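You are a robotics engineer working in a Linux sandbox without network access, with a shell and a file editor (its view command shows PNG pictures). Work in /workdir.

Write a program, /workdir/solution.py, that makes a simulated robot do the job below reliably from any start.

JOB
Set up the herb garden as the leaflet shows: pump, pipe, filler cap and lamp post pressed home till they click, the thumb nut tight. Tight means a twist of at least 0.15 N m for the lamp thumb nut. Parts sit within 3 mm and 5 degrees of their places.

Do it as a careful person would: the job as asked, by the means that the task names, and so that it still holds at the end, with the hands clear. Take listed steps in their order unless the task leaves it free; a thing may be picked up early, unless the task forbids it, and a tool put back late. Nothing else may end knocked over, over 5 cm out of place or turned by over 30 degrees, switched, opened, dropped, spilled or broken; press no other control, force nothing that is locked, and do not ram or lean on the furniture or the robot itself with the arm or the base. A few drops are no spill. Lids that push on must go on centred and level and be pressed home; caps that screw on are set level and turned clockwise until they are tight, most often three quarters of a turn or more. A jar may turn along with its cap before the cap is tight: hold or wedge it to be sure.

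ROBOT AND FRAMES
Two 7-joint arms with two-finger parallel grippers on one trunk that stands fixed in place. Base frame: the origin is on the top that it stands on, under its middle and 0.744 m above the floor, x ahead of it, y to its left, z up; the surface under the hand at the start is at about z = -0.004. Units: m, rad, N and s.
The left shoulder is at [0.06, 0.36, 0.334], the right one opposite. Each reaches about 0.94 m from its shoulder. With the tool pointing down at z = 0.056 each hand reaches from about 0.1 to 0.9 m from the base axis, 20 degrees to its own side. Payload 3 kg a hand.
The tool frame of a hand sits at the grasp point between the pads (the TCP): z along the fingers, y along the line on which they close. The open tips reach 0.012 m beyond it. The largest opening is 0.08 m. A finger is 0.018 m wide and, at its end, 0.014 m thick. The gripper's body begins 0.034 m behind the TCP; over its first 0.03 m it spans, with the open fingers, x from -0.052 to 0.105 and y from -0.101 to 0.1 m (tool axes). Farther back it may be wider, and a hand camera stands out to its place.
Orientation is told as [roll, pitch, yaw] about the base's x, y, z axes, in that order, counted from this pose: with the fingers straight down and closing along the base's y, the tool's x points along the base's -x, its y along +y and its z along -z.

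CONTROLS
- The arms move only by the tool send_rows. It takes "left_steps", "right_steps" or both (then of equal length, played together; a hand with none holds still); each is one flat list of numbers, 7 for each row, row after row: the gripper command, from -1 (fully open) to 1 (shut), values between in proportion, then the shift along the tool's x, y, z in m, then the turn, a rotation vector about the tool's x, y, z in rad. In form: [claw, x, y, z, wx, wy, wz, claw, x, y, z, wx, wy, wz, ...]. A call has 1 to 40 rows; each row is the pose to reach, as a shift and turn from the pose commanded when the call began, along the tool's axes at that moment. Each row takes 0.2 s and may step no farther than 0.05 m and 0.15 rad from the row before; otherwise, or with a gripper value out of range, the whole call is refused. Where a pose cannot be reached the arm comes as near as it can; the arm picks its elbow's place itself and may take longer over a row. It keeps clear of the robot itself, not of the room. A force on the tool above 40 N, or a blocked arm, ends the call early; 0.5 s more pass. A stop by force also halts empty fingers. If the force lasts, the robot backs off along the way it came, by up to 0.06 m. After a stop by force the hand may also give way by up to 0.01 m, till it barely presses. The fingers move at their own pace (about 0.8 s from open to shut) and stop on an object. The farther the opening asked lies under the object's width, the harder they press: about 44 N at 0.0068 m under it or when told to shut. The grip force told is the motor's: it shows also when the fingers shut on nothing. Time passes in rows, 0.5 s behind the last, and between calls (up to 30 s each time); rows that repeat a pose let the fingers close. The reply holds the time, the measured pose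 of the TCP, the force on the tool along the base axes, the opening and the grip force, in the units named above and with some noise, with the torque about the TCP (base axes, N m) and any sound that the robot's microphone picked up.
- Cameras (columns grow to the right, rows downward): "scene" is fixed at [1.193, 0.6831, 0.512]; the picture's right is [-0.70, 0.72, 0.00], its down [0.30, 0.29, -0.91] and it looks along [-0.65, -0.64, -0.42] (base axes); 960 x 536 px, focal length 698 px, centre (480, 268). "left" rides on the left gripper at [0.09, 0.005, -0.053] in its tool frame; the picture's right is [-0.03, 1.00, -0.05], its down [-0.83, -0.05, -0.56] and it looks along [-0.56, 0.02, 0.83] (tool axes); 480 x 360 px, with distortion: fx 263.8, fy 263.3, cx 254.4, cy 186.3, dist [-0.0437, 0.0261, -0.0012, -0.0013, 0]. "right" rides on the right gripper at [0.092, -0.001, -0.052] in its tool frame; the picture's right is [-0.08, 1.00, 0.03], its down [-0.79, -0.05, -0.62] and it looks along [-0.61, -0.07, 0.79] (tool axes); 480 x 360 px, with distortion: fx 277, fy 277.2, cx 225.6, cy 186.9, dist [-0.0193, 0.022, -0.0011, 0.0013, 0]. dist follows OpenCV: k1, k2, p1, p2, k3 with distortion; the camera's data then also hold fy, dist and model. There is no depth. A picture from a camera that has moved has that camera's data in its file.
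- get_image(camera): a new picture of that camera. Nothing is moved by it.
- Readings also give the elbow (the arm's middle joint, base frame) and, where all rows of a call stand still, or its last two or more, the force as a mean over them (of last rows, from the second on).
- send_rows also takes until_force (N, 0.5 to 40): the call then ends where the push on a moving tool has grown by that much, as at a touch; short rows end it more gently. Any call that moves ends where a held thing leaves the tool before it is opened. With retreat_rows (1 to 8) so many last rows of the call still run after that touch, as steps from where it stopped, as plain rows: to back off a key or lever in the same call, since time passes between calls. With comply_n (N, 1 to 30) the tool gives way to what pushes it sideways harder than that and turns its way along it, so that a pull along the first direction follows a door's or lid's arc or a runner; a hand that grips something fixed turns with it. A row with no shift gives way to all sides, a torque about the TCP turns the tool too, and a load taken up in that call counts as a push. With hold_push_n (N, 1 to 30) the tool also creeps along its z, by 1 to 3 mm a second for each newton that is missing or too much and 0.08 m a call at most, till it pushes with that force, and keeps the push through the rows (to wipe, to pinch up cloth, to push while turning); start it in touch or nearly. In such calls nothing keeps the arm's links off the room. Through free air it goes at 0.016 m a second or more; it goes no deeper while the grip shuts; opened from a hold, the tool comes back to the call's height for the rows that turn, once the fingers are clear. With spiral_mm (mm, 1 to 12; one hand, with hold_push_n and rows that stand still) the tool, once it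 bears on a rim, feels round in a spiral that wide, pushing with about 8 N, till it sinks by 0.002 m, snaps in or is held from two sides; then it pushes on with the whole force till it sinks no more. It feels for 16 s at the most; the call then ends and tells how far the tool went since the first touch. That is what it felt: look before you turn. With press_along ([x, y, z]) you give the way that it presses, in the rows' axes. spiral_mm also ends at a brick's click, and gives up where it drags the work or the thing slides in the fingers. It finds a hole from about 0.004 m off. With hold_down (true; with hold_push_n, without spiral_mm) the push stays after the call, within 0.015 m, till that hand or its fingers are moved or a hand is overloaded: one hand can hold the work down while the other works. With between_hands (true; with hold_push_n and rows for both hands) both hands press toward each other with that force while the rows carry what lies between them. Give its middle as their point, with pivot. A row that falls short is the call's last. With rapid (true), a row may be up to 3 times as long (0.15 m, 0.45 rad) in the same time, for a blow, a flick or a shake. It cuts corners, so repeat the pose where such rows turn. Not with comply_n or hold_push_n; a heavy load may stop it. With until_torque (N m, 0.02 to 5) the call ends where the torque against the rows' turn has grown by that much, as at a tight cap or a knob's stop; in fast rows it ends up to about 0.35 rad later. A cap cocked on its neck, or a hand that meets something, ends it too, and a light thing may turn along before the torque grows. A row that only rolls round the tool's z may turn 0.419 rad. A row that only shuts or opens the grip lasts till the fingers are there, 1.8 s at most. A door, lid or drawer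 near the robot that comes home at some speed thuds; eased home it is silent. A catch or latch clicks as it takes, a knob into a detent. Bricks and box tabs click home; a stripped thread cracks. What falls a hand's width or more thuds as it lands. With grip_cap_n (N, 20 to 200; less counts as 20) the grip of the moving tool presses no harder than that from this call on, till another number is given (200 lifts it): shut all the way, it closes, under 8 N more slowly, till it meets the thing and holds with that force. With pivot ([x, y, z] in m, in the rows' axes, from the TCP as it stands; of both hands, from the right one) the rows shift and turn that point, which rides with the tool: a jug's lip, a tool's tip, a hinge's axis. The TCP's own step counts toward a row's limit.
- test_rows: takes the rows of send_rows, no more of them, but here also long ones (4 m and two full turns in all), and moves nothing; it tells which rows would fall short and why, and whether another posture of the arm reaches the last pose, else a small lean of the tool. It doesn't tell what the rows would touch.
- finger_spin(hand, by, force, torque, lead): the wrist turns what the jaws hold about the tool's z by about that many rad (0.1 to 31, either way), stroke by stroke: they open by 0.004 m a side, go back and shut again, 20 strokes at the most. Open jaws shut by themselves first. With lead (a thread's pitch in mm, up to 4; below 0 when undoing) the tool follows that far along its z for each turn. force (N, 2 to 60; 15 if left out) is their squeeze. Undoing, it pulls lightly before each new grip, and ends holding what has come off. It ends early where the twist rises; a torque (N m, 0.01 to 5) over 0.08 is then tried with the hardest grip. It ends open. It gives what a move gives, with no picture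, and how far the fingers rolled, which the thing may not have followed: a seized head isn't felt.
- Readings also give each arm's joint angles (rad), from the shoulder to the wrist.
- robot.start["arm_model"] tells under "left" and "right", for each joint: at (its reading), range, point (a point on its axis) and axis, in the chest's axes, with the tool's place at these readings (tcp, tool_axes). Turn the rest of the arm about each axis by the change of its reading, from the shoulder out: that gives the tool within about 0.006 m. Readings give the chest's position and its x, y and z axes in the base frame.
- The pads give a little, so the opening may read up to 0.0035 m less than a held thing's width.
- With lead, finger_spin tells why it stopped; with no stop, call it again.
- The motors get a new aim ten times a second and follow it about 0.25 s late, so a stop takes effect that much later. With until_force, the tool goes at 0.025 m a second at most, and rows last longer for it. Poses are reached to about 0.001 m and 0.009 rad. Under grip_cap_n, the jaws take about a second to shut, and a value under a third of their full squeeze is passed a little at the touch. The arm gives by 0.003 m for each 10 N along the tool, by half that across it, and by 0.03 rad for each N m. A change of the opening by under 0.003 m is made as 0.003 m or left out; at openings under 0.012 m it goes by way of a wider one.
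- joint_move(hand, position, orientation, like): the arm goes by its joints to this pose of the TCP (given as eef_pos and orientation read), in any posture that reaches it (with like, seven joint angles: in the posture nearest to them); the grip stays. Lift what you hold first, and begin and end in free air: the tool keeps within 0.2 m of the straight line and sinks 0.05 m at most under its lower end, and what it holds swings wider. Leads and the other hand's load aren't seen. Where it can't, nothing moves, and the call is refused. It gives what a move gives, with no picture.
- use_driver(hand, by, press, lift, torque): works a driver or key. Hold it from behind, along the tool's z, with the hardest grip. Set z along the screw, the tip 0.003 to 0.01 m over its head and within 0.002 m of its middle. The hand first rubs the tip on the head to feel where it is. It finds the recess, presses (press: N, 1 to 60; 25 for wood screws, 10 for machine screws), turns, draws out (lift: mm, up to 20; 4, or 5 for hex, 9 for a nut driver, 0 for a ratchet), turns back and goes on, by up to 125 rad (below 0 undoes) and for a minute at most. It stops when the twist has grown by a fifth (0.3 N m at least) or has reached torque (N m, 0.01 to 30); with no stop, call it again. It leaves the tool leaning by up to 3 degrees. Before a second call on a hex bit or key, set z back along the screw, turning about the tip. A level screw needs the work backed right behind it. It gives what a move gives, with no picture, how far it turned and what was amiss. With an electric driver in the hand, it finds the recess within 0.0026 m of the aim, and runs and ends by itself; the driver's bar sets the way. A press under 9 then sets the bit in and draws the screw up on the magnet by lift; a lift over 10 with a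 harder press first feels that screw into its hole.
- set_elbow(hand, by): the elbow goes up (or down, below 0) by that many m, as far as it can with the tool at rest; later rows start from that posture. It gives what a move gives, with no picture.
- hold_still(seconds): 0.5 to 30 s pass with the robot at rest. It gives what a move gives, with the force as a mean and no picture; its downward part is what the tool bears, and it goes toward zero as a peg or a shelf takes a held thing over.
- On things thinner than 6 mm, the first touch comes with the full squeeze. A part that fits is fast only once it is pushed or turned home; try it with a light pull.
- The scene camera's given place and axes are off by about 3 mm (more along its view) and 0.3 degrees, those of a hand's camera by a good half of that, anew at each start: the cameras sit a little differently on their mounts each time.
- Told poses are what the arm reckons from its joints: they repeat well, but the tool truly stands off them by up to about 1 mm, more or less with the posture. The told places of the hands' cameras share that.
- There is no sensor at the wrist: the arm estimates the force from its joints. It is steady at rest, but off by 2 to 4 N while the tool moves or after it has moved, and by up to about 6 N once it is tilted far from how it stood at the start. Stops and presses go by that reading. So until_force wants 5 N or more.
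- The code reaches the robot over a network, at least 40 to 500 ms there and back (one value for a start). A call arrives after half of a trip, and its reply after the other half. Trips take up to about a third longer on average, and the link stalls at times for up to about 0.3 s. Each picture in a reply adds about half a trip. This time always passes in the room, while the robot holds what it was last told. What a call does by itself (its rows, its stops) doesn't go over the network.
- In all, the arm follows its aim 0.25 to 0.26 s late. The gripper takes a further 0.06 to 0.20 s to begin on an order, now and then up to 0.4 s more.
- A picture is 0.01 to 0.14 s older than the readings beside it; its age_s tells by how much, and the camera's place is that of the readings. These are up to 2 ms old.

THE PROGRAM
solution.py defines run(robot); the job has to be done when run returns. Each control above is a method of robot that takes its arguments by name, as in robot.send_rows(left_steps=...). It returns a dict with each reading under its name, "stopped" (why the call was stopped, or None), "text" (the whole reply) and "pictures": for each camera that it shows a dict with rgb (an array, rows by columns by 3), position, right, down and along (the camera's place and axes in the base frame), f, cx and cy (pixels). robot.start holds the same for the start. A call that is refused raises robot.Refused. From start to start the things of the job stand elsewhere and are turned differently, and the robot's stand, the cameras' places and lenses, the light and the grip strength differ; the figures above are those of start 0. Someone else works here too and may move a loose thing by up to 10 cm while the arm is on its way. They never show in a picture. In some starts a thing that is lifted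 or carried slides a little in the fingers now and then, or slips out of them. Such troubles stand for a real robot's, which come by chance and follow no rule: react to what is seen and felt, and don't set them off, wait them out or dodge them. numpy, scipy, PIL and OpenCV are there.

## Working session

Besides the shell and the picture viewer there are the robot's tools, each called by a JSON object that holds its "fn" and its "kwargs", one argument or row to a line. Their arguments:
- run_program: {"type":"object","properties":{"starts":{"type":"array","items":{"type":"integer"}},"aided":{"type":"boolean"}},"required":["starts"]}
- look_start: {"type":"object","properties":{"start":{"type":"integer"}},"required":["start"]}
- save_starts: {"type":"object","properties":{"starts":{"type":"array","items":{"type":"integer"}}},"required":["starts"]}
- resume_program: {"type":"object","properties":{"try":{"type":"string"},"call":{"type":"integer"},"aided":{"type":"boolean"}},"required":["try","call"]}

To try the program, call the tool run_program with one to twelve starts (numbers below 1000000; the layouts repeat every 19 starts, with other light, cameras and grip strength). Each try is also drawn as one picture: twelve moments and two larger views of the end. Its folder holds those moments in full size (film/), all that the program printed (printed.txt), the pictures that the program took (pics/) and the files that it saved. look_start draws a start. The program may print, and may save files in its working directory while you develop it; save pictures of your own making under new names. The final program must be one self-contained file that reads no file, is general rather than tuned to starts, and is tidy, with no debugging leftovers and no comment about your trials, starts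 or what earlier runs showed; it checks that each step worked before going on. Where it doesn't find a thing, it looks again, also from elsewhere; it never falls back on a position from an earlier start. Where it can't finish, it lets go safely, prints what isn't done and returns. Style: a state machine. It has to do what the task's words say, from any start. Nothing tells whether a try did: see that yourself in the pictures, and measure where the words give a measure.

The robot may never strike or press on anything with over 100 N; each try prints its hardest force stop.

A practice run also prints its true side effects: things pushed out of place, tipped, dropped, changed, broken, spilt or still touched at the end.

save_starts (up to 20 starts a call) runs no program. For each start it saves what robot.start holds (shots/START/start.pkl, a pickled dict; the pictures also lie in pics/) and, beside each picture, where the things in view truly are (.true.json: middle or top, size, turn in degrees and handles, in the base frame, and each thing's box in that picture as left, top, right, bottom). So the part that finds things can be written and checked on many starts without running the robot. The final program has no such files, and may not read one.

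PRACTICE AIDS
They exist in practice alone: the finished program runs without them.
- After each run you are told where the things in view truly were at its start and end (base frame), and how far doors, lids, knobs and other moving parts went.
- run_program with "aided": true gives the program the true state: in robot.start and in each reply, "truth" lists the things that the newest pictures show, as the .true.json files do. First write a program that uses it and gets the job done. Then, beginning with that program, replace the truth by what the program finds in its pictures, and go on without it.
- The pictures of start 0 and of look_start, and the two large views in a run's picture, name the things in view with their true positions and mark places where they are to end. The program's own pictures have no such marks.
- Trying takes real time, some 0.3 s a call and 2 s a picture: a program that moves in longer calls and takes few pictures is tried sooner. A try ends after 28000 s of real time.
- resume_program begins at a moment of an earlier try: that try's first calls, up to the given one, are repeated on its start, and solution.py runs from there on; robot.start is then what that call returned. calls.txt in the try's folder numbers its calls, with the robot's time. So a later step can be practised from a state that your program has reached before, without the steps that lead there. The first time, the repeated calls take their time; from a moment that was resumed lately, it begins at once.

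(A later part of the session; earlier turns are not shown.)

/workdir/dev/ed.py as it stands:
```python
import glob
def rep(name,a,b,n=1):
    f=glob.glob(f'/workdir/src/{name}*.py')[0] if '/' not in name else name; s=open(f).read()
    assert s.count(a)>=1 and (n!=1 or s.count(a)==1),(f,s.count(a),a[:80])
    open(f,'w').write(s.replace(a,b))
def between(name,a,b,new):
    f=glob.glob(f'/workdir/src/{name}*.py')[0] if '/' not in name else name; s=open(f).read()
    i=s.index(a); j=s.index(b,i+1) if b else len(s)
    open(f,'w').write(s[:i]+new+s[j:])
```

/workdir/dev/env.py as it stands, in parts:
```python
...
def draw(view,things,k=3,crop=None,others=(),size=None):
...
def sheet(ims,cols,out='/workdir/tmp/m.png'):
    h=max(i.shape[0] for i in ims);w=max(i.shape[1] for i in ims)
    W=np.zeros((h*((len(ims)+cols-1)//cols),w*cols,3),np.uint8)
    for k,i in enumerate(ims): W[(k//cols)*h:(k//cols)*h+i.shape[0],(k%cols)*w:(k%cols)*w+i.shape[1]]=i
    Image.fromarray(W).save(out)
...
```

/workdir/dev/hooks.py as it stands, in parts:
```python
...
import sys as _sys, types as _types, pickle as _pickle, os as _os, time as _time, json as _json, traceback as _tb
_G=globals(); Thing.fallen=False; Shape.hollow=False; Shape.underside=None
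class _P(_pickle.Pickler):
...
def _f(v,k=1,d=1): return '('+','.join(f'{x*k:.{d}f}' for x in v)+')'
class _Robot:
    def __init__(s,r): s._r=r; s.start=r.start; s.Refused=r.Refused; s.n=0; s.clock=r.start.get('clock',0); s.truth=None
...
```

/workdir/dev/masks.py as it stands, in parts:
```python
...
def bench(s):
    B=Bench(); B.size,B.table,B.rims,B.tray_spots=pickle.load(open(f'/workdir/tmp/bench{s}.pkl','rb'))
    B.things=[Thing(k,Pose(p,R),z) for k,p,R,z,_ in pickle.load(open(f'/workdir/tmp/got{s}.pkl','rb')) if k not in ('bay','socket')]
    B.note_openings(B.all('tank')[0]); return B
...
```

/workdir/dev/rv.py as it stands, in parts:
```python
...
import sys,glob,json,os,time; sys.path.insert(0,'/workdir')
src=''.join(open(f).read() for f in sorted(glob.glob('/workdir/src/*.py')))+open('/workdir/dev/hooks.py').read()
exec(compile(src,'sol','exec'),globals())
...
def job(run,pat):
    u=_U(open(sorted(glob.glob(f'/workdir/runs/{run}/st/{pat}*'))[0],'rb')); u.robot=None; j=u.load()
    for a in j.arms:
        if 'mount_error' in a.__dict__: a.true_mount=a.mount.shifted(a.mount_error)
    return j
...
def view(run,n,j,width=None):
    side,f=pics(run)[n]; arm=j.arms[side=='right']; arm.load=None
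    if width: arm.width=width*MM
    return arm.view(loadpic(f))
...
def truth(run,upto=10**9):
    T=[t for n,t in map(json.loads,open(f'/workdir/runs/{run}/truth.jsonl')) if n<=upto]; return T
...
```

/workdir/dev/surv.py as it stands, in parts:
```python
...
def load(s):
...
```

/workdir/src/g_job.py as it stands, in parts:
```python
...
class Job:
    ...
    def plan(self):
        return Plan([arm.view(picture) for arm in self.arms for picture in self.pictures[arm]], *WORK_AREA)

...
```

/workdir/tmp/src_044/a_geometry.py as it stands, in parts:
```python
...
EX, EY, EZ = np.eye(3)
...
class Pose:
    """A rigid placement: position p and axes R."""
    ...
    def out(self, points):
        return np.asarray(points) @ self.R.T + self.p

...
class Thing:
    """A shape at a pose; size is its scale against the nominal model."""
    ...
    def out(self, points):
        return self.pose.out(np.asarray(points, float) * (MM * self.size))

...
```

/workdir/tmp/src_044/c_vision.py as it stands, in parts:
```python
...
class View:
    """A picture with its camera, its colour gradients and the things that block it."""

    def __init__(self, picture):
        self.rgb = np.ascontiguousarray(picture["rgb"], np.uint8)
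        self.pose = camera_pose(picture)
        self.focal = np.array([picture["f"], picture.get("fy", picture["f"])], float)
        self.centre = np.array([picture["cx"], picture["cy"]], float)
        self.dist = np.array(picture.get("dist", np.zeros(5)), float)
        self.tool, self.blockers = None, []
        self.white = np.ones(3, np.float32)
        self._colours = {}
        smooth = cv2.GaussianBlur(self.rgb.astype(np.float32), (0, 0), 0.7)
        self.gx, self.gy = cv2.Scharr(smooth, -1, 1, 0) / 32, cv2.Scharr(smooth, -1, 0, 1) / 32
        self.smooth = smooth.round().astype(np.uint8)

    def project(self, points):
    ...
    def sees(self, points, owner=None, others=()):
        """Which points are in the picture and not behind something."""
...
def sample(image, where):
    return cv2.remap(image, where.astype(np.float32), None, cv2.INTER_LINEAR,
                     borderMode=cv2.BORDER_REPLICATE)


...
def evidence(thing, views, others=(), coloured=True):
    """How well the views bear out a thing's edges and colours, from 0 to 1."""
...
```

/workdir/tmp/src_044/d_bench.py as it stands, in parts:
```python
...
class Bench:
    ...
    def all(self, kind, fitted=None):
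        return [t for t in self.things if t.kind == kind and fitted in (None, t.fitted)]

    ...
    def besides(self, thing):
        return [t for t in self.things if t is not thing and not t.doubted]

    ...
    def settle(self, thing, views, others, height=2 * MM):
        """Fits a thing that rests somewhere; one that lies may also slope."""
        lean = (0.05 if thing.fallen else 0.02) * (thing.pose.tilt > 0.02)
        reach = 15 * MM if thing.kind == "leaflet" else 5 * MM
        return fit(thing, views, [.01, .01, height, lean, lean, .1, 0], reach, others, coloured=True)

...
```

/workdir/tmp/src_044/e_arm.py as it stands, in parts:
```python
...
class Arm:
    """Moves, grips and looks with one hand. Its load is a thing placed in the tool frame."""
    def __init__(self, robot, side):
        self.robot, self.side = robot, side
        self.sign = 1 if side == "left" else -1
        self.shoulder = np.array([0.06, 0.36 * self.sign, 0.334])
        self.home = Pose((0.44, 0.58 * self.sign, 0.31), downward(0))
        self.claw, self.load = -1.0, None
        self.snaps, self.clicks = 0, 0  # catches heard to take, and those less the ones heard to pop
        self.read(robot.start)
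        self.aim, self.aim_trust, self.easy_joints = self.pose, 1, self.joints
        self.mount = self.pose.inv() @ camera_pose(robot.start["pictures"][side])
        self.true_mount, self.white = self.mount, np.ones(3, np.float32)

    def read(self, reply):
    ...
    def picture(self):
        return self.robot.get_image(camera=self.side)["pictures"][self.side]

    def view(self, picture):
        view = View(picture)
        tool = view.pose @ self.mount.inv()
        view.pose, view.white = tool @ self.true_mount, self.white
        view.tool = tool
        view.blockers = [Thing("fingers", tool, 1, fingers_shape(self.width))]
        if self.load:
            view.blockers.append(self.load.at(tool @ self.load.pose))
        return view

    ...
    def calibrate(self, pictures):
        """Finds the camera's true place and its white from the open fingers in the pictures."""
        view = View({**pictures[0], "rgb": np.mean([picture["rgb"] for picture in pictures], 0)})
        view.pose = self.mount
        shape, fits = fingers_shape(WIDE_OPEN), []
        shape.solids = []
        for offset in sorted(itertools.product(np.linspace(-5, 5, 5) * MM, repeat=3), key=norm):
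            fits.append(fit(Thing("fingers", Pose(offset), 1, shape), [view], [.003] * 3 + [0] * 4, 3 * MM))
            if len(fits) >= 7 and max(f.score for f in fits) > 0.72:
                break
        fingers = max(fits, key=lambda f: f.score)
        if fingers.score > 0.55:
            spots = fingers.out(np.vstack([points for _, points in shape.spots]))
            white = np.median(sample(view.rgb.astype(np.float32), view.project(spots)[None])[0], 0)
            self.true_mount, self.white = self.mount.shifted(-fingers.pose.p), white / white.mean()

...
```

{"fn": "run_program", "kwargs": {
  "starts": [121,122,123,124,125,126,127,128],
  "aided": true
}}

```text
start 121: the program ran to its end; ended at 1146 s after 531 calls; force stops 0; side effects: none; picture: runs/047_start121/film.png
truly, at the start (base frame, m): herb garden tank middle [0.548, -0.106, 0.028], turned -97.0 degrees; planting deck middle [0.573, -0.509, 0.008], turned -17.0 degrees; net pot middle [0.691, -0.227, 0.018], turned 163.0 degrees; seed plug middle [0.693, -0.373, 0.022]; sprouting dome middle [0.711, -0.024, 0.012], turned -143.0 degrees; net pot middle [0.484, -0.371, 0.018], turned 11.0 degrees; seed plug middle [0.644, -0.355, 0.022]; sprouting dome middle [0.628, -0.416, 0.012], turned 113.0 degrees; net pot middle [0.687, -0.09, 0.018], turned -176.0 degrees; seed plug middle [0.56, -0.31, 0.022]; sprouting dome middle [0.554, -0.364, 0.012], turned 89.0 degrees; net pot middle [0.713, -0.447, 0.018], turned 158.0 degrees; seed plug middle [0.4, -0.294, 0.019]; sprouting dome middle [0.697, -0.155, 0.012], turned -40.0 degrees; water gauge middle [0.735, 0.064, 0.029], turned -144.0 degrees; grow lamp middle [0.608, 0.232, 0.005], turned 178.0 degrees
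truly, at the end (base frame, m): herb garden tank middle [0.548, -0.106, 0.028], turned -96.0 degrees; planting deck middle [0.535, -0.105, 0.069], turned -96.0 degrees; net pot middle [0.517, -0.073, 0.049], turned -112.0 degrees; seed plug middle [0.503, -0.191, 0.057]; sprouting dome middle [0.525, -0.015, 0.082], turned 89.0 degrees; net pot middle [0.51, -0.132, 0.049], turned -13.0 degrees; seed plug middle [0.51, -0.132, 0.057]; sprouting dome middle [0.503, -0.191, 0.082], turned 137.0 degrees; net pot middle [0.525, -0.015, 0.049], turned 132.0 degrees; seed plug middle [0.517, -0.073, 0.057]; sprouting dome middle [0.51, -0.132, 0.082], turned 114.0 degrees; net pot middle [0.503, -0.191, 0.049], turned -103.0 degrees; seed plug middle [0.525, -0.015, 0.057]; sprouting dome middle [0.517, -0.073, 0.082], turned -76.0 degrees; water gauge middle [0.576, -0.01, 0.044], turned -91.0 degrees; grow lamp middle [0.557, -0.106, 0.198], turned -98.0 degrees
The nut is tight
The lamp stands 1.3 degrees off the tank's line
The herb garden is set up

start 122: the program ran to its end; ended at 955 s after 520 calls; force stops 0; side effects: none; picture: runs/047_start122/film.png
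truly, at the start (base frame, m): herb garden tank middle [0.469, -0.134, 0.031], turned 89.0 degrees; planting deck middle [0.464, -0.508, 0.01], turned -13.0 degrees; net pot middle [0.525, -0.405, 0.021], turned 111.0 degrees; seed plug middle [0.612, -0.344, 0.025]; sprouting dome middle [0.649, -0.121, 0.015], turned 166.0 degrees; net pot middle [0.413, -0.387, 0.021], turned 56.0 degrees; seed plug middle [0.477, -0.357, 0.025]; sprouting dome middle [0.645, -0.255, 0.015], turned -59.0 degrees; net pot middle [0.584, -0.417, 0.021], turned 177.0 degrees; seed plug middle [0.44, -0.308, 0.025]; sprouting dome middle [0.638, -0.189, 0.015], turned -121.0 degrees; net pot middle [0.346, -0.385, 0.021], turned -1.0 degrees; seed plug middle [0.319, -0.223, 0.021]; sprouting dome middle [0.64, -0.054, 0.015], turned -76.0 degrees; water gauge middle [0.748, 0.106, 0.028], turned -55.0 degrees; grow lamp middle [0.535, 0.229, 0.007], turned 168.0 degrees
truly, at the end (base frame, m): herb garden tank middle [0.467, -0.133, 0.031], turned 88.0 degrees; planting deck middle [0.482, -0.134, 0.075], turned 88.0 degrees; net pot middle [0.505, -0.165, 0.053], turned 94.0 degrees; seed plug middle [0.504, -0.165, 0.062]; sprouting dome middle [0.505, -0.104, 0.088], turned 104.0 degrees; net pot middle [0.505, -0.105, 0.053], turned 38.0 degrees; seed plug middle [0.501, -0.227, 0.062]; sprouting dome middle [0.502, -0.227, 0.088], turned -135.0 degrees; net pot middle [0.502, -0.227, 0.053], turned -93.0 degrees; seed plug middle [0.505, -0.105, 0.062]; sprouting dome middle [0.504, -0.165, 0.088], turned -167.0 degrees; net pot middle [0.507, -0.043, 0.053], turned 88.0 degrees; seed plug middle [0.507, -0.043, 0.062]; sprouting dome middle [0.507, -0.042, 0.088],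 turned -152.0 degrees; water gauge middle [0.448, -0.237, 0.048], turned -116.0 degrees; grow lamp middle [0.458, -0.133, 0.21], turned 88.0 degrees
The nut is tight
The lamp stands 0.7 degrees off the tank's line
The herb garden is set up

start 123: the program ran to its end; ended at 1097 s after 577 calls; force stops 0; side effects: none; picture: runs/047_start123/film.png
truly, at the start (base frame, m): herb garden tank middle [0.465, -0.022, 0.038], turned 93.0 degrees; planting deck middle [0.586, -0.422, 0.017], turned -5.0 degrees; net pot middle [0.57, -0.287, 0.027], turned 88.0 degrees; seed plug middle [0.693, -0.243, 0.032]; sprouting dome middle [0.699, -0.333, 0.021], turned 103.0 degrees; net pot middle [0.679, -0.05, 0.027], turned -78.0 degrees; seed plug middle [0.732, -0.258, 0.032]; sprouting dome middle [0.628, -0.312, 0.021], turned -10.0 degrees; net pot middle [0.654, 0.02, 0.027], turned -49.0 degrees; seed plug middle [0.624, -0.259, 0.032]; sprouting dome middle [0.472, -0.301, 0.021], turned -27.0 degrees; net pot middle [0.628, 0.11, 0.027], turned -54.0 degrees; seed plug middle [0.406, -0.193, 0.028]; sprouting dome middle [0.675, -0.118, 0.021], turned -168.0 degrees; water gauge middle [0.538, 0.229, 0.039], turned 174.0 degrees; grow lamp middle [0.499, 0.324, 0.013], turned -167.0 degrees
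truly, at the end (base frame, m): herb garden tank middle [0.465, -0.022, 0.038], turned 93.0 degrees; planting deck middle [0.48, -0.021, 0.081], turned 92.0 degrees; net pot middle [0.505, -0.112, 0.06], turned 75.0 degrees; seed plug middle [0.501, 0.011, 0.068]; sprouting dome middle [0.699, -0.333, 0.021], turned 103.0 degrees; net pot middle [0.503, -0.051, 0.06], turned -134.0 degrees; seed plug middle [0.503, -0.051, 0.069]; sprouting dome middle [0.628, -0.312, 0.021], turned -10.0 degrees; net pot middle [0.501, 0.011, 0.06], turned -121.0 degrees; seed plug middle [0.505, -0.112, 0.069]; sprouting dome middle [0.472, -0.301, 0.021], turned -27.0 degrees; net pot middle [0.498, 0.072, 0.06], turned -6.0 degrees; seed plug middle [0.498, 0.072, 0.069]; sprouting dome middle [0.675, -0.118, 0.021], turned -168.0 degrees; water gauge middle [0.538, 0.229, 0.039], turned 174.0 degrees; grow lamp middle [0.499, 0.324, 0.013], turned -167.0 degrees
Trouble in APPROACH: the dome is gone
Trouble in APPROACH: the dome is gone
Trouble in APPROACH: the dome is gone
Trouble in APPROACH: the dome is gone
Trouble in APPROACH: the dome is gone
Trouble in GRASP: the fingers did not close on the dome
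Trouble in APPROACH: the dome is gone
Trouble in APPROACH: the dome is gone

start 124: the program ran to its end; ended at 1237 s after 565 calls; force stops 0; side effects: none; picture: runs/047_start124/film.png
truly, at the start (base frame, m): herb garden tank middle [0.435, -0.045, 0.04], turned 109.0 degrees; planting deck middle [0.61, -0.398, 0.016], turned 11.0 degrees; net pot middle [0.582, 0.291, 0.028], turned 9.0 degrees; seed plug middle [0.701, -0.197, 0.033]; sprouting dome middle [0.684, -0.264, 0.021], turned -56.0 degrees; net pot middle [0.467, -0.324, 0.028], turned 123.0 degrees; seed plug middle [0.596, -0.23, 0.033]; sprouting dome middle [0.553, -0.304, 0.021], turned 18.0 degrees; net pot middle [0.636, 0.044, 0.028], turned -156.0 degrees; seed plug middle [0.517, -0.228, 0.033]; sprouting dome middle [0.691, -0.111, 0.021], turned -9.0 degrees; net pot middle [0.654, 0.113, 0.028], turned -53.0 degrees; seed plug middle [0.474, -0.257, 0.033]; sprouting dome middle [0.691, -0.02, 0.021], turned -6.0 degrees; water gauge middle [0.651, 0.271, 0.041], turned -171.0 degrees; grow lamp middle [0.436, 0.316, 0.013], turned -164.0 degrees
truly, at the end (base frame, m): herb garden tank middle [0.434, -0.045, 0.04], turned 108.0 degrees; planting deck middle [0.449, -0.04, 0.086], turned 109.0 degrees; net pot middle [0.44, 0.061, 0.063], turned 58.0 degrees; seed plug middle [0.439, 0.061, 0.072]; sprouting dome middle [0.482, -0.063, 0.1], turned 7.0 degrees; net pot middle [0.503, -0.126, 0.063], turned 125.0 degrees; seed plug middle [0.482, -0.063, 0.072]; sprouting dome middle [0.503, -0.125, 0.1], turned 51.0 degrees; net pot middle [0.482, -0.063, 0.063], turned 163.0 degrees; seed plug middle [0.46, -0.001, 0.072]; sprouting dome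 middle [0.461, 0.0, 0.1], turned 25.0 degrees; net pot middle [0.46, -0.001, 0.063], turned -109.0 degrees; seed plug middle [0.503, -0.126, 0.072]; sprouting dome middle [0.44, 0.062, 0.1], turned -17.0 degrees; water gauge middle [0.452, -0.156, 0.058], turned 103.0 degrees; grow lamp middle [0.424, -0.049, 0.231], turned 107.0 degrees
The nut is tight
The lamp stands 0.7 degrees off the tank's line
The herb garden is set up

start 125: the program ran to its end; ended at 1080 s after 522 calls; force stops 0; side effects: none; picture: runs/047_start125/film.png
truly, at the start (base frame, m): herb garden tank middle [0.482, -0.021, 0.038], turned -86.0 degrees; planting deck middle [0.675, -0.367, 0.017], turned 13.0 degrees; net pot middle [0.73, -0.078, 0.027], turned 109.0 degrees; seed plug middle [0.706, -0.182, 0.032]; sprouting dome middle [0.539, -0.299, 0.021], turned 160.0 degrees; net pot middle [0.591, -0.246, 0.027], turned -69.0 degrees; seed plug middle [0.615, 0.271, 0.032]; sprouting dome middle [0.668, -0.246, 0.021], turned -36.0 degrees; net pot middle [0.678, 0.061, 0.027], turned -113.0 degrees; seed plug middle [0.604, -0.193, 0.032]; sprouting dome middle [0.712, -0.011, 0.021], turned 36.0 degrees; net pot middle [0.761, -0.25, 0.027], turned -91.0 degrees; seed plug middle [0.43, -0.216, 0.028]; sprouting dome middle [0.666, 0.127, 0.021], turned -79.0 degrees; water gauge middle [0.737, -0.157, 0.039], turned 43.0 degrees; grow lamp middle [0.47, 0.357, 0.013], turned -167.0 degrees
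truly, at the end (base frame, m): herb garden tank middle [0.482, -0.021, 0.038], turned -86.0 degrees; planting deck middle [0.468, -0.021, 0.081], turned -86.0 degrees; net pot middle [0.443, 0.009, 0.06], turned -171.0 degrees; seed plug middle [0.443, 0.009, 0.068]; sprouting dome middle [0.453, -0.114, 0.094], turned -167.0 degrees; net pot middle [0.449, -0.052, 0.06], turned -94.0 degrees; sprouting dome middle [0.449, -0.052, 0.094], turned -17.0 degrees; net pot middle [0.439, 0.069, 0.06], turned -168.0 degrees; seed plug middle [0.449, -0.052, 0.068]; sprouting dome middle [0.444, 0.008, 0.094], turned 70.0 degrees; net pot middle [0.453, -0.114, 0.06], turned 169.0 degrees; seed plug middle [0.453, -0.114, 0.068]; sprouting dome middle [0.439, 0.069, 0.094], turned -105.0 degrees; water gauge middle [0.491, 0.085, 0.055], turned 33.0 degrees; grow lamp middle [0.492, -0.019, 0.216], turned -87.0 degrees; riser pipe middle [0.494, 0.035, 0.07], turned -10.0 degrees
The nut is tight
The lamp stands 1.4 degrees off the tank's line
The herb garden is set up

start 126: the program ran to its end; ended at 1269 s after 555 calls; force stops 0; side effects: none; picture: runs/047_start126/film.png
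truly, at the start (base frame, m): herb garden tank middle [0.446, -0.133, 0.034], turned 88.0 degrees; planting deck middle [0.532, -0.523, 0.012], turned -11.0 degrees; net pot middle [0.669, -0.233, 0.022], turned 77.0 degrees; seed plug middle [0.666, -0.369, 0.027]; sprouting dome middle [0.661, -0.027, 0.016], turned -51.0 degrees; net pot middle [0.659, -0.161, 0.022], turned 132.0 degrees; seed plug middle [0.607, -0.37, 0.027]; sprouting dome middle [0.594, -0.436, 0.016], turned -47.0 degrees; net pot middle [0.529, -0.416, 0.022], turned 126.0 degrees; seed plug middle [0.495, 0.123, 0.028]; sprouting dome middle [0.68, -0.097, 0.016], turned 69.0 degrees; net pot middle [0.673, -0.436, 0.022], turned 10.0 degrees; seed plug middle [0.335, -0.357, 0.023]; sprouting dome middle [0.353, -0.448, 0.012], turned 75.0 degrees; water gauge middle [0.543, -0.354, 0.035], turned -166.0 degrees; grow lamp middle [0.509, 0.24, 0.008], turned 173.0 degrees
truly, at the end (base frame, m): herb garden tank middle [0.445, -0.133, 0.034], turned 88.0 degrees; planting deck middle [0.461, -0.134, 0.079], turned 88.0 degrees; net pot middle [0.485, -0.103, 0.057], turned 43.0 degrees; seed plug middle [0.482, -0.167, 0.066]; sprouting dome middle [0.488, -0.038, 0.093], turned -38.0 degrees; net pot middle [0.488, -0.039, 0.057], turned -140.0 degrees; seed plug middle [0.479, -0.232, 0.066]; sprouting dome middle [0.483, -0.169, 0.093], turned -23.0 degrees; net pot middle [0.482, -0.168, 0.057], turned 93.0 degrees; seed plug middle [0.488, -0.039, 0.066]; sprouting dome middle [0.484, -0.103, 0.093], turned 67.0 degrees; net pot middle [0.479, -0.232, 0.057], turned 7.0 degrees; seed plug middle [0.485, -0.103, 0.066]; sprouting dome middle [0.48, -0.232, 0.093], turned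 103.0 degrees; water gauge middle [0.423, -0.242, 0.052], turned 177.0 degrees; grow lamp middle [0.435, -0.133, 0.22], turned 87.0 degrees
The nut is tight
The lamp stands 0.2 degrees off the tank's line
The herb garden is set up

start 127: the program ran to its end; ended at 1340 s after 655 calls; force stops 2, the hardest at 42 N; side effects: none; picture: runs/047_start127/film.png
truly, at the start (base frame, m): herb garden tank middle [0.49, 0.034, 0.038], turned -78.0 degrees; planting deck middle [0.67, -0.324, 0.017], turned 11.0 degrees; net pot middle [0.59, 0.454, 0.027], turned 147.0 degrees; seed plug middle [0.68, 0.3, 0.032]; sprouting dome middle [0.794, -0.186, 0.021], turned -129.0 degrees; net pot middle [0.674, 0.027, 0.028], turned -153.0 degrees; seed plug middle [0.665, -0.17, 0.032]; sprouting dome middle [0.639, 0.17, 0.022], turned 141.0 degrees; net pot middle [0.62, -0.221, 0.027], turned 152.0 degrees; seed plug middle [0.617, -0.152, 0.032]; sprouting dome middle [0.708, -0.029, 0.022], turned 65.0 degrees; net pot middle [0.705, -0.204, 0.027], turned 24.0 degrees; seed plug middle [0.442, -0.168, 0.028]; sprouting dome middle [0.453, -0.336, 0.017], turned -161.0 degrees; water gauge middle [0.775, -0.132, 0.039], turned 29.0 degrees; grow lamp middle [0.462, 0.377, 0.013], turned -167.0 degrees
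truly, at the end (base frame, m): herb garden tank middle [0.49, 0.034, 0.038], turned -78.0 degrees; planting deck middle [0.475, 0.031, 0.081], turned -78.0 degrees; net pot middle [0.435, 0.117, 0.06], turned 54.0 degrees; seed plug middle [0.435, 0.117, 0.069]; sprouting dome middle [0.461, -0.002, 0.095], turned 157.0 degrees; net pot middle [0.448, 0.057, 0.06], turned -96.0 degrees; seed plug middle [0.473, -0.063, 0.069]; sprouting dome middle [0.435, 0.117, 0.095], turned 123.0 degrees; net pot middle [0.473, -0.063, 0.06], turned 147.0 degrees; seed plug middle [0.448, 0.057, 0.069]; sprouting dome middle [0.448, 0.057, 0.095], turned 106.0 degrees; net pot middle [0.46, -0.003, 0.06], turned -25.0 degrees; seed plug middle [0.46, -0.003, 0.069]; sprouting dome middle [0.473, -0.062, 0.095], turned -166.0 degrees; water gauge middle [0.484, 0.14, 0.055], turned 26.0 degrees; grow lamp middle [0.499, 0.037, 0.217], turned -79.0 degrees
Trouble in PRESS: the pump did not click
Trouble in PRESS: the pump did not click
The nut is tight
The lamp stands 1.1 degrees off the tank's line
The herb garden is set up

start 128: the program ran to its end; ended at 1277 s after 551 calls; force stops 0; side effects: none; picture: runs/047_start128/film.png
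truly, at the start (base frame, m): herb garden tank middle [0.504, -0.056, 0.039], turned 83.0 degrees; planting deck middle [0.6, -0.436, 0.016], turned 0.0 degrees; net pot middle [0.688, -0.1, 0.027], turned -49.0 degrees; seed plug middle [0.69, -0.255, 0.032]; sprouting dome middle [0.719, -0.31, 0.021], turned -81.0 degrees; net pot middle [0.555, -0.332, 0.027], turned -48.0 degrees; seed plug middle [0.622, -0.269, 0.032]; sprouting dome middle [0.667, -0.008, 0.021], turned -140.0 degrees; net pot middle [0.707, 0.313, 0.027], turned -131.0 degrees; seed plug middle [0.733, 0.242, 0.032]; sprouting dome middle [0.687, -0.168, 0.021], turned -5.0 degrees; net pot middle [0.472, -0.306, 0.027], turned -151.0 degrees; seed plug middle [0.455, -0.216, 0.038]; sprouting dome middle [0.677, 0.053, 0.021], turned -73.0 degrees; water gauge middle [0.525, -0.252, 0.04], turned -41.0 degrees; grow lamp middle [0.539, 0.305, 0.012], turned -180.0 degrees
truly, at the end (base frame, m): herb garden tank middle [0.504, -0.056, 0.039], turned 83.0 degrees; planting deck middle [0.52, -0.057, 0.085], turned 83.0 degrees; net pot middle [0.547, -0.026, 0.062], turned -83.0 degrees; seed plug middle [0.539, -0.093, 0.071]; sprouting dome middle [0.533, -0.158, 0.099], turned -57.0 degrees; net pot middle [0.533, -0.159, 0.062], turned -59.0 degrees; seed plug middle [0.533, -0.159, 0.071]; sprouting dome middle [0.546, -0.027, 0.099], turned 123.0 degrees; net pot middle [0.555, 0.038, 0.062], turned 132.0 degrees; seed plug middle [0.555, 0.038, 0.071]; sprouting dome middle [0.539, -0.093, 0.099], turned 53.0 degrees; net pot middle [0.539, -0.093, 0.062], turned 173.0 degrees; seed plug middle [0.548, -0.026, 0.071]; sprouting dome middle [0.555, 0.038, 0.099], turned -6.0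 degrees; water gauge middle [0.473, -0.164, 0.057], turned -47.0 degrees; grow lamp middle [0.493, -0.055, 0.229], turned 82.0 degrees
The nut is tight
The lamp stands 1.2 degrees off the tank's line
The herb garden is set up
```

```bash
cd /workdir; grep -m1 size runs/047_start123/log.txt; sed -n '/^CHOOSE dome/,$p' runs/047_start123/log.txt | grep -E 'fit settle|TROUBLE|missing|choice|^APPR|grip_cap' | cut -c1-130 | head -44; cat > tmp/v6.py <<'E'
exec(open('/workdir/dev/rv.py').read())
r='047_start123'
for pat in ('*choose_pump','*choose_dome'):
    j=job(r,pat); print([(_f(t.middle,1e3,0),round(t.score,2),t.doubted) for t in j.bench.all('dome')])
ims=[]
for p in sorted(glob.glob(f'/workdir/runs/{r}/st/*recover_dome*'))[:4]:
    j=job(r,os.path.basename(p)); n=int(os.path.basename(p)[:4]); v=view(r,n,j); ims.append(draw(v,j.bench.all('dome'),1)); print(n,j.part.middle)
sheet(ims,4)
E
dev/py tmp/v6.py
```

```text
    size 0.974 table -0.8 missing {'dome': 4} (0.3,-0.0,-3.6)(0.06,0.01,0.01) (1.4,1.2,-0.5)(0.09,-0.00,-0.01)
APPROACH dome call 308 t616 wall1060
    fit settle dome s0.29 d(1.4,2.6,-0.0) a(-0.1,-0.2,-5.4) -> p(405.6,374.5,58.5) tilt81.3
!! TROUBLE the dome is gone
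    size 0.974 table -0.8 missing {} (0.3,-0.0,-3.6)(0.06,0.01,0.01) (1.4,1.2,-0.5)(0.09,-0.00,-0.01)
APPROACH dome call 342 t667 wall1105
!! TROUBLE the dome is gone
    size 0.974 table -0.8 missing {} (0.3,-0.0,-3.6)(0.06,0.01,0.01) (1.4,1.2,-0.5)(0.09,-0.00,-0.01)
APPROACH dome call 373 t712 wall1147
!! TROUBLE the dome is gone
    size 0.974 table -0.8 missing {'dome': 1} (0.3,-0.0,-3.6)(0.06,0.01,0.01) (1.4,1.2,-0.5)(0.09,-0.00,-0.01)
    missing {} fallen dome(532,304,26)tilt95 s0.47 dome(676,-118,19)tilt0 s0.37 dome(408,357,61)tilt81 s0.42 dome(566,379,22)tilt8
APPROACH dome call 421 t791 wall1291
!! TROUBLE the dome is gone
    size 0.974 table -0.8 missing {} (0.3,-0.0,-3.6)(0.06,0.01,0.01) (1.4,1.2,-0.5)(0.09,-0.00,-0.01)
APPROACH dome call 451 t864 wall1348
    fit settle dome s0.28 d(3.8,0.3,-0.0) a(0.1,0.2,5.6) -> p(407.6,374.5,58.6) tilt81.4
!! TROUBLE the dome is gone
    size 0.974 table -0.8 missing {} (0.3,-0.0,-3.6)(0.06,0.01,0.01) (1.4,1.2,-0.5)(0.09,-0.00,-0.01)
APPROACH dome call 485 t916 wall1397
    fit settle dome s0.28 d(1.3,-1.2,0.0) a(0.0,0.0,0.9) -> p(408.7,373.3,58.6) tilt81.5
    fit settle dome s0.17 d(1.5,-6.4,-0.0) a(0.4,0.2,1.0) -> p(409.9,366.8,58.7) tilt81.9
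    fit settle dome s0.34 d(0.4,0.1,-0.0) a(-0.1,-0.0,-0.1) -> p(414.2,365.0,59.4) tilt83.4
    choice left cost11.3 set_aside w46.0 open60 gc0.0 tool(419.4,342.4,62.1) polar(-0.05,0.36,0.06,-0.00,-0.00,2.63)
  499 t943 L n2 {'grip_cap_n': 20} p(419.4,343.1,61.9) F(-0,-1,0) w0.0 g32
!! TROUBLE the fingers did not close on the dome
    size 0.974 table -0.8 missing {} (0.3,-0.0,-3.6)(0.06,0.01,0.01) (1.4,1.2,-0.5)(0.09,-0.00,-0.01)
APPROACH dome call 525 t980 wall1457
!! TROUBLE the dome is gone
    size 0.974 table -0.8 missing {'dome': 1} (0.3,-0.0,-3.6)(0.06,0.01,0.01) (1.4,1.2,-0.5)(0.09,-0.00,-0.01)
    missing {} fallen dome(532,304,26)tilt95 s0.47 dome(676,-118,19)tilt0 s0.37 dome(493,381,96)tilt86 s0.42 dome(566,379,22)tilt8
APPROACH dome call 573 t1060 wall1573
!! TROUBLE the dome is gone
[('(512,274,39)', 0.47, False), ('(676,-118,19)', 0.37, False), ('(406,354,61)', 0.42, False), ('(566,379,22)', 0.41, False)]
[('(512,274,39)', 0.47, False), ('(676,-118,19)', 0.37, False), ('(406,354,61)', 0.42, False), ('(566,379,22)', 0.41, False)]
316 [0.41 0.36 0.06]
347 [0.41 0.36 0.06]
378 [0.41 0.36 0.06]
425 [0.41 0.36 0.06]
```

View /workdir/tmp/m.png

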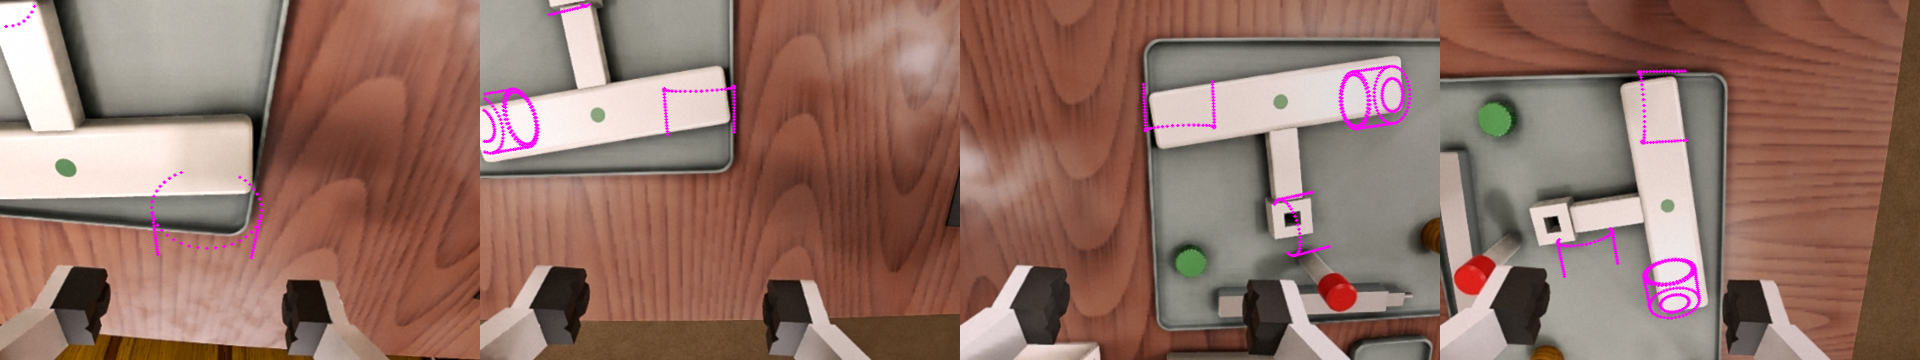

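```bash
cd /workdir && cat > tmp/v7.py <<'E'
exec(open('/workdir/dev/rv.py').read())
def real(r,j):
    T=json.loads(open(f'/workdir/runs/{r}/truth.jsonl').readlines()[6])[1]; T0=[t for l in open(f'/workdir/runs/{r}/truth.jsonl').readlines()[:10] for t in json.loads(l)[1] if 'dome' in t['name']]
    cs={tuple(t['centre']) for t in T0}
    return [Thing('dome',Pose(np.array(c)-EZ*.0184*j.bench.size),j.bench.size) for c in cs]
if __name__=='__main__':
  r='047_start123'; j=job(r,'*seek'); V=j.plan().views; print([a.white for a in j.arms])
  K=[t for t in j.bench.things if t.kind!='dome']
  for d in real(r,j):
    d=j.bench.settle(d,V,K); hs=[]
    for v in V:
        sp=d.out(d.shape.spots[0][1]); sp=sp[v.sees(sp,d,K)]
        if len(sp): hs.append(np.median(cv2.cvtColor(sample(v.rgb,v.project(sp)[None]).astype(np.float32)/255/v.white,cv2.COLOR_RGB2HSV)[0],0))
    print(d.middle,'%.2f edge %.2f'%(d.score,evidence(d,V,K,False)),'sat',np.array(hs)[:,1],'val',np.array(hs)[:,2])
  sheet([V[7].rgb,V[8].rgb,V[9].rgb],3)
E
dev/py tmp/v7.py
```

```text
[array([1.07, 0.98, 0.96], dtype=float32), array([1.07, 1.  , 0.94], dtype=float32)]
[ 0.68 -0.12  0.02] 0.35 edge 0.73 sat [0.06 0.08 0.06 0.07 0.07] val [0.75 0.7  0.49 0.53 0.48]
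[ 0.63 -0.31  0.02] 0.05 edge 0.85 sat [0.06 0.05 0.06 0.07] val [0.52 0.47 0.46 0.48]
[ 0.7  -0.33  0.02] 0.00 edge 0.77 sat [0.06 0.07 0.07] val [0.49 0.47 0.48]
[ 0.47 -0.3   0.02] 0.30 edge 0.81 sat [0.09 0.05 0.07 0.06 0.07] val [0.65 0.51 0.49 0.51 0.47]
```

View /workdir/tmp/m.png

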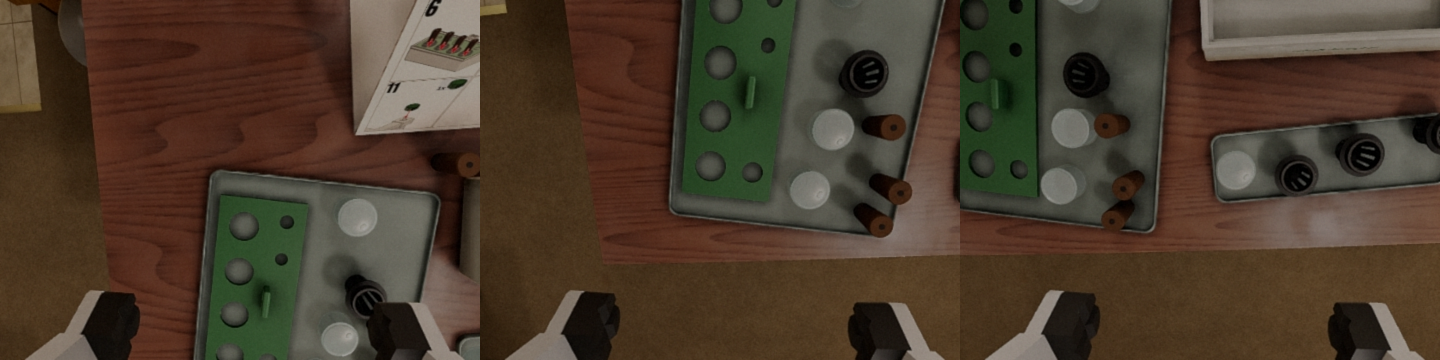

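```bash
cd /workdir; cat > dev/expo.py <<'E'
# collects per camera: brightness references and the parts' values -> tmp/expo.pkl
exec(open('/workdir/dev/rv.py').read())
import pickle
out={}
for d in sorted(glob.glob('/workdir/runs/03[0-9]_*')+glob.glob('/workdir/runs/04*')):
    r=os.path.basename(d); s=int(r.split('start')[1].split('_')[0])
    try: j=job(r,'00[23]?_choose_pump'); j.pictures[j.arms[0]]
    except Exception as e: continue
    for a in j.arms:
        a.width=.08; a.load=None
        V=[a.view(p) for p in j.pictures[a][:7]]; val=lambda v:(v.rgb/255/(v.white/v.white.mean())).astype(np.float32)
        allv=np.array([val(v).max(-1)[::4,::4] for v in V[:5]]); allm=np.array([val(v).min(-1)[::4,::4] for v in V[:5]])
        f=V[0].blockers[0]; sp=f.out(np.vstack([p for _,p in f.shape.spots]))
        row={'finger':np.median([sample(val(v),V[0].project(sp)[None]).mean() for v in V[:5]]),'med':np.median(allv),'mean':allv.mean(),'p90':np.percentile(allv,90),'m95':np.percentile(allm,95),'m98':np.percentile(allm,98)}
        vals=collections.defaultdict(list)
        for t in j.bench.things:
            if t.fallen or not t.shape.spots: continue
            for v in V:
                sp=t.out(np.vstack([p for _,p in t.shape.spots])); sp=sp[v.sees(sp,t,j.bench.besides(t))]
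                if len(sp): vals[t.kind]+=list(sample(val(v),v.project(sp)[None])[0].max(-1))
        row.update({k:np.median(x) for k,x in vals.items() if len(x)>15}); out[s,a.side]=row,r
pickle.dump(out,open('/workdir/tmp/expo.pkl','wb')); print(len(out))
E
cat > tmp/v8.py <<'E'
import pickle,numpy as np
D=pickle.load(open('/workdir/tmp/expo.pkl','rb')); R=[r for r,_ in D.values()]; refs=['finger','med','mean','p90','m95','m98','tank']
for f in refs: print(f,np.percentile([r[f] for r in R],[0,5,25,50,75,95,100]).round(2),round(D[123,'right'][0][f],2))
for k in ['dome','tank','lamp','post','cap','gauge','plug','pot','pump','deck','stand','leaflet']:
    S=[r for r in R if k in r]; print(k,len(S),np.percentile([r[k] for r in S],[0,50,100]).round(2),'raw %.2f'%np.std(np.log([r[k] for r in S])),*['%s %.2f'%(f,np.std(np.log([r[k]/r[f] for r in S]))) for f in refs])
print([(k,round(r['m98'],2),n[:3]) for k,(r,n) in sorted(D.items(),key=lambda x:x[1][0]['m98'])[:8]])
E
timeout 570 dev/py dev/expo.py && dev/py tmp/v8.py
```

```text
104Traceback (most recent call last):
  File "/workdir/tmp/v8.py", line 3, in <module>
    for f in refs: print(f,np.percentile([r[f] for r in R],[0,5,25,50,75,95,100]).round(2),round(D[123,'right'][0][f],2))
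                                                                                                 ~^^^^^^^^^^^^^
KeyError: (123, 'right')
```

```bash
cd /workdir && sed -i "s/'00\[23\]?_choose_pump'/'00??_choose_pump'/" dev/expo.py && timeout 570 dev/py dev/expo.py && dev/py tmp/v8.py
```

```text
106
finger [0.55 0.78 0.85 0.9  0.95 0.99 1.  ] 0.55
med [0.29 0.48 0.52 0.57 0.6  0.66 0.71] 0.29
mean [0.31 0.5  0.54 0.57 0.6  0.68 0.7 ] 0.31
p90 [0.53 0.75 0.81 0.86 0.9  0.97 1.01] 0.53
m95 [0.57 0.78 0.83 0.88 0.92 0.98 1.  ] 0.57
m98 [0.6  0.83 0.9  0.94 0.97 0.99 1.  ] 0.6
tank [0.53 0.78 0.86 0.93 0.98 1.01 1.02] 0.53
dome 104 [0.66 0.78 1.  ] raw 0.09 finger 0.07 med 0.08 mean 0.07 p90 0.07 m95 0.07 m98 0.06 tank 0.07
tank 106 [0.53 0.93 1.02] raw 0.09 finger 0.07 med 0.09 mean 0.08 p90 0.07 m95 0.06 m98 0.06 tank 0.00
lamp 58 [0.75 0.94 1.06] raw 0.09 finger 0.08 med 0.09 mean 0.08 p90 0.08 m95 0.07 m98 0.06 tank 0.10
post 106 [0.54 0.87 1.04] raw 0.11 finger 0.08 med 0.11 mean 0.10 p90 0.09 m95 0.08 m98 0.08 tank 0.09
cap 78 [0.8  0.96 1.03] raw 0.06 finger 0.06 med 0.09 mean 0.07 p90 0.07 m95 0.06 m98 0.05 tank 0.08
gauge 80 [0.68 0.88 1.01] raw 0.09 finger 0.08 med 0.10 mean 0.09 p90 0.08 m95 0.08 m98 0.07 tank 0.08
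plug 106 [0.17 0.27 0.42] raw 0.13 finger 0.11 med 0.12 mean 0.11 p90 0.10 m95 0.11 m98 0.11 tank 0.11
pot 106 [0.02 0.08 0.14] raw 0.25 finger 0.20 med 0.21 mean 0.20 p90 0.20 m95 0.21 m98 0.21 tank 0.21
pump 73 [0.06 0.2  0.31] raw 0.34 finger 0.34 med 0.33 mean 0.34 p90 0.35 m95 0.34 m98 0.34 tank 0.35
deck 55 [0.28 0.53 0.77] raw 0.13 finger 0.09 med 0.10 mean 0.10 p90 0.10 m95 0.10 m98 0.10 tank 0.10
stand 68 [0.67 0.89 1.  ] raw 0.08 finger 0.09 med 0.09 mean 0.09 p90 0.09 m95 0.08 m98 0.07 tank 0.09
leaflet 106 [0.5  0.75 0.97] raw 0.11 finger 0.08 med 0.08 mean 0.07 p90 0.06 m95 0.06 m98 0.07 tank 0.09
[((123, 'right'), np.float32(0.6), '047'), ((120, 'right'), np.float32(0.76), '046'), ((76, 'right'), np.float32(0.8), '039'), ((80, 'left'), np.float32(0.81), '039'), ((81, 'right'), np.float32(0.82), '039'), ((99, 'left'), np.float32(0.83), '042'), ((93, 'right'), np.float32(0.83), '042'), ((84, 'right'), np.float32(0.83), '041')]
```

```bash
cd /workdir && cat > tmp/p.py <<'E'
exec(open('/workdir/dev/ed.py').read())
rep('c','''    def __init__(self, picture):
        self.rgb = np.ascontiguousarray(picture["rgb"], np.uint8)
''','''    def __init__(self, picture, gain=1.0):
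        self.rgb = cv2.convertScaleAbs(np.ascontiguousarray(picture["rgb"], np.float32), alpha=gain)
''')
rep('e','''        self.true_mount, self.white = self.mount, np.ones(3, np.float32)
''','''        self.true_mount, self.white, self.gain = self.mount, np.ones(3, np.float32), 1.0
''')
rep('e','view = View(picture)','view = View(picture, self.gain)')
rep('e','''        """Finds the camera's true place and its white from the open fingers in the pictures."""
        view = View({**pictures[0], "rgb": np.mean([picture["rgb"] for picture in pictures], 0)})
''','''        """Brightens a dim camera, and finds its true place and its white from the open fingers."""
        stack = np.array([picture["rgb"] for picture in pictures])
        self.gain = float(np.clip(240 / np.percentile(stack.mean(-1), 98), 1, 5))
        view = View({**pictures[0], "rgb": stack.mean(0)}, self.gain)
''')
rep('/workdir/dev/hooks.py','Thing.fallen=False;','Thing.fallen=False; Arm.gain=1.0;')
E
python3 tmp/p.py; cat > tmp/v9.py <<'E'
import glob,cv2,numpy as np,os
for side in ('left','right'):
    fs=sorted(glob.glob(f'/workdir/runs/047_start123/pics/*_{side}.png'),key=lambda f:int(os.path.basename(f).split('_')[0]))[:48:2]
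    print(side,[int(cv2.imread(f).mean()) for f in fs],[int(np.percentile(cv2.imread(f).mean(-1),98)) for f in fs])
E
dev/py tmp/v9.py; sed -n '/^CARRY pump/,/^CHOOSE pipe/p' runs/047_start127/log.txt | awk '/^SURVEY/{s=1} /^(CARRY|CHOOSE|SET_)/{s=0} !s' | grep -v ' look ' | sed 's/the force on the tool changed by as much.*//' | cut -c1-200 | head -50
```

```text
left [98, 101, 119, 97, 113, 109, 113, 137, 126, 101, 90, 92, 95, 102, 91, 130, 100, 112, 116, 97, 110, 117, 106, 127] [227, 209, 229, 205, 238, 221, 227, 237, 202, 192, 210, 227, 210, 254, 237, 252, 201, 224, 244, 194, 227, 221, 217, 244]
right [70, 55, 76, 67, 70, 66, 63, 87, 95, 59, 50, 65, 56, 54, 75, 54, 66, 69, 62, 67, 60, 69, 67, 55] [156, 117, 151, 139, 146, 138, 136, 142, 153, 123, 112, 133, 130, 124, 131, 124, 125, 151, 135, 124, 133, 129, 141, 121]
CARRY pump call 55 t132 wall305
  56 t136 R n17  p(493.7,90.0,170.8) F(-1,-1,1) w7.7 g35
    fit measure_load pump s0.50 d(0.0,-0.0,0.2) a(0.0,0.0,1.9) -> p(494.2,90.4,118.7) tilt0.2
    fit measure_load pump s0.70 d(-0.0,0.0,2.6) a(0.0,-0.0,-0.5) -> p(494.2,90.5,116.3) tilt0.2
    fit measure_load pump s0.67 d(-0.8,-0.1,3.7) a(0.0,0.0,-0.7) -> p(495.0,90.6,115.2) tilt0.2
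    fit measure_load pump s0.67 d(-0.0,0.0,2.7) a(0.0,-0.2,-0.6) -> p(494.4,90.5,116.2) tilt0.3
    fit measure_load pump s0.83 d(-2.8,0.0,3.4) a(0.0,3.4,-0.6) -> p(493.9,90.4,115.6) tilt3.4
    fit host tank s0.89 d(-0.2,0.5,-0.3) a(-0.0,0.0,-0.1) -> p(474.5,31.5,0.4) tilt0.0
    fit host tank s0.89 d(-0.2,0.5,-0.3) a(-0.0,0.0,-0.1) -> p(474.5,31.5,0.4) tilt0.0
    fit host bay s0.60 d(0.1,-0.3,0.0) a(0.0,-0.0,0.1) -> p(494.0,90.6,7.8) tilt0.0
    fit host bay s0.60 d(0.1,-0.3,0.0) a(0.0,-0.0,0.1) -> p(494.0,90.6,7.8) tilt0.0
  58 t139 R n7  p(494.1,90.6,88.3) F(-2,1,0) w7.7 g36
    fit measure_load pump s0.71 d(-0.0,0.0,-0.1) a(0.0,-0.0,0.3) -> p(494.7,91.0,33.9) tilt0.2
    fit host tank s0.85 d(0.4,0.2,-0.5) a(-0.0,0.0,-0.1) -> p(474.9,31.8,-0.2) tilt0.0
    fit host tank s0.85 d(0.4,0.2,-0.5) a(-0.0,0.0,-0.1) -> p(474.9,31.8,-0.2) tilt0.0
    fit host bay s0.65 d(-0.1,0.0,0.0) a(-0.0,-0.0,0.0) -> p(494.4,90.9,7.2) tilt0.0
    fit host bay s0.65 d(-0.1,0.0,0.0) a(-0.0,-0.0,0.0) -> p(494.4,90.9,7.2) tilt0.0
INSERT pump call 59 t139 wall316
    seated(494.2,90.8,61.7) polar(0.80,0.63,0.06,-0.00,-0.00,-1.40) seat(494.4,90.9,7.2)
  60 t141 R n3  p(494.2,90.5,77.3) F(-1,1,1) w7.7 g35
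  61 t143 R n8 {'until_force': 6} p(493.9,90.8,65.9) F(-2,1,2) w7.7 g35
  62 t145 R n7 {'until_force': 6} p(494.0,91.0,65.8) F(-3,0,2) w7.7 g35 >> stopped in row 5 (right hand): 
  63 t147 R n7 {'until_force': 8} p(494.0,91.1,65.7) F(-3,1,3) w7.7 g35 >> stopped in row 4 (right hand): 
PRESS pump call 63 t147 wall326
  64 t150 R n22 {'until_force': 22} p(495.0,91.4,66.0) F(-2,-1,5) w7.7 g35 >> stopped in row 13 (right hand): 
  65 t154 R n26 {'until_force': 30} p(494.8,91.2,65.1) F(-1,-0,5) w7.7 g34 >> stopped in row 16 (right hand): 
  66 t158 R n29 {'until_force': 37} p(494.8,91.6,64.4) F(-4,-2,5) w7.8 g35 >> stopped in row 19 (right hand): the force on the tool passed its limit at 42 N (the readings are from after the stop); the
  67 t175 R n5 {'hold_push_n': 30, 'spiral_mm': 1} p(495.1,90.3,63.8) F(-2,1,5) w7.8 g35 >> the right tool went since the first touch: [0.0001, -0.001, -0.0004]
  68 t176 Rjoint_move n0  p(495.3,90.9,64.6) F(-2,-0,3) w7.8 g34
!! TROUBLE the pump did not click
RECOVER pump call 68 t176 wall373
  69 t177 Ljoint_move n0  p(439.6,579.4,310.7) F(-1,1,0) w63.7 g0.1
  70 t178 L n2  p(439.6,579.4,310.7) F(-1,1,0) w72.7 g0.1
  71 t179 Rjoint_move n0  p(495.3,91.1,64.9) F(-3,-1,2) w7.8 g35
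  72 t181 R n4  p(496.1,91.3,134.1) F(-1,0,-2) w7.8 g35
CARRY pump call 94 t213 wall427
  95 t218 R n15  p(493.7,90.7,172.9) F(-1,1,1) w7.7 g35
    fit measure_load pump s0.68 d(0.0,-0.0,0.2) a(0.0,0.0,-1.9) -> p(494.2,91.4,118.0) tilt0.1
    fit measure_load pump s0.83 d(-2.1,0.0,0.1) a(0.0,3.5,-1.8) -> p(493.0,91.1,118.2) tilt3.4
    fit host tank s0.89 d(-0.3,0.2,0.3) a(0.0,0.0,0.0) -> p(474.5,31.9,0.2) tilt0.0
    fit host tank s0.89 d(-0.3,0.2,0.3) a(0.0,0.0,0.0) -> p(474.5,31.9,0.2) tilt0.0
    fit host bay s0.67 d(0.1,0.1,0.0) a(0.0,-0.0,0.1) -> p(494.1,91.1,7.6) tilt0.0
    fit host bay s0.67 d(0.1,0.1,0.0) a(0.0,-0.0,0.1) -> p(494.1,91.1,7.6) tilt0.0
  97 t221 R n7  p(493.9,90.8,88.2) F(-2,0,2) w7.7 g35
    fit measure_load pump s0.69 d(-0.0,-0.1,0.0) a(0.0,-0.0,-0.1) -> p(494.3,91.0,33.4) tilt0.1
    fit measure_load pump s0.81 d(-2.1,-0.0,-0.2) a(0.0,3.2,0.0) -> p(493.4,90.9,33.8) tilt3.1
    fit host tank s0.82 d(0.2,0.1,-0.4) a(-0.0,0.0,-0.1) -> p(474.8,32.1,-0.2) tilt0.0
    fit host tank s0.82 d(0.2,0.1,-0.4) a(-0.0,0.0,-0.1) -> p(474.8,32.1,-0.2) tilt0.0
    fit host bay s0.72 d(-0.0,-0.2,-0.0) a(0.0,-0.0,0.1) -> p(494.4,91.0,7.2) tilt0.0
    fit host bay s0.72 d(-0.0,-0.2,-0.0) a(0.0,-0.0,0.1) -> p(494.4,91.0,7.2) tilt0.0
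```

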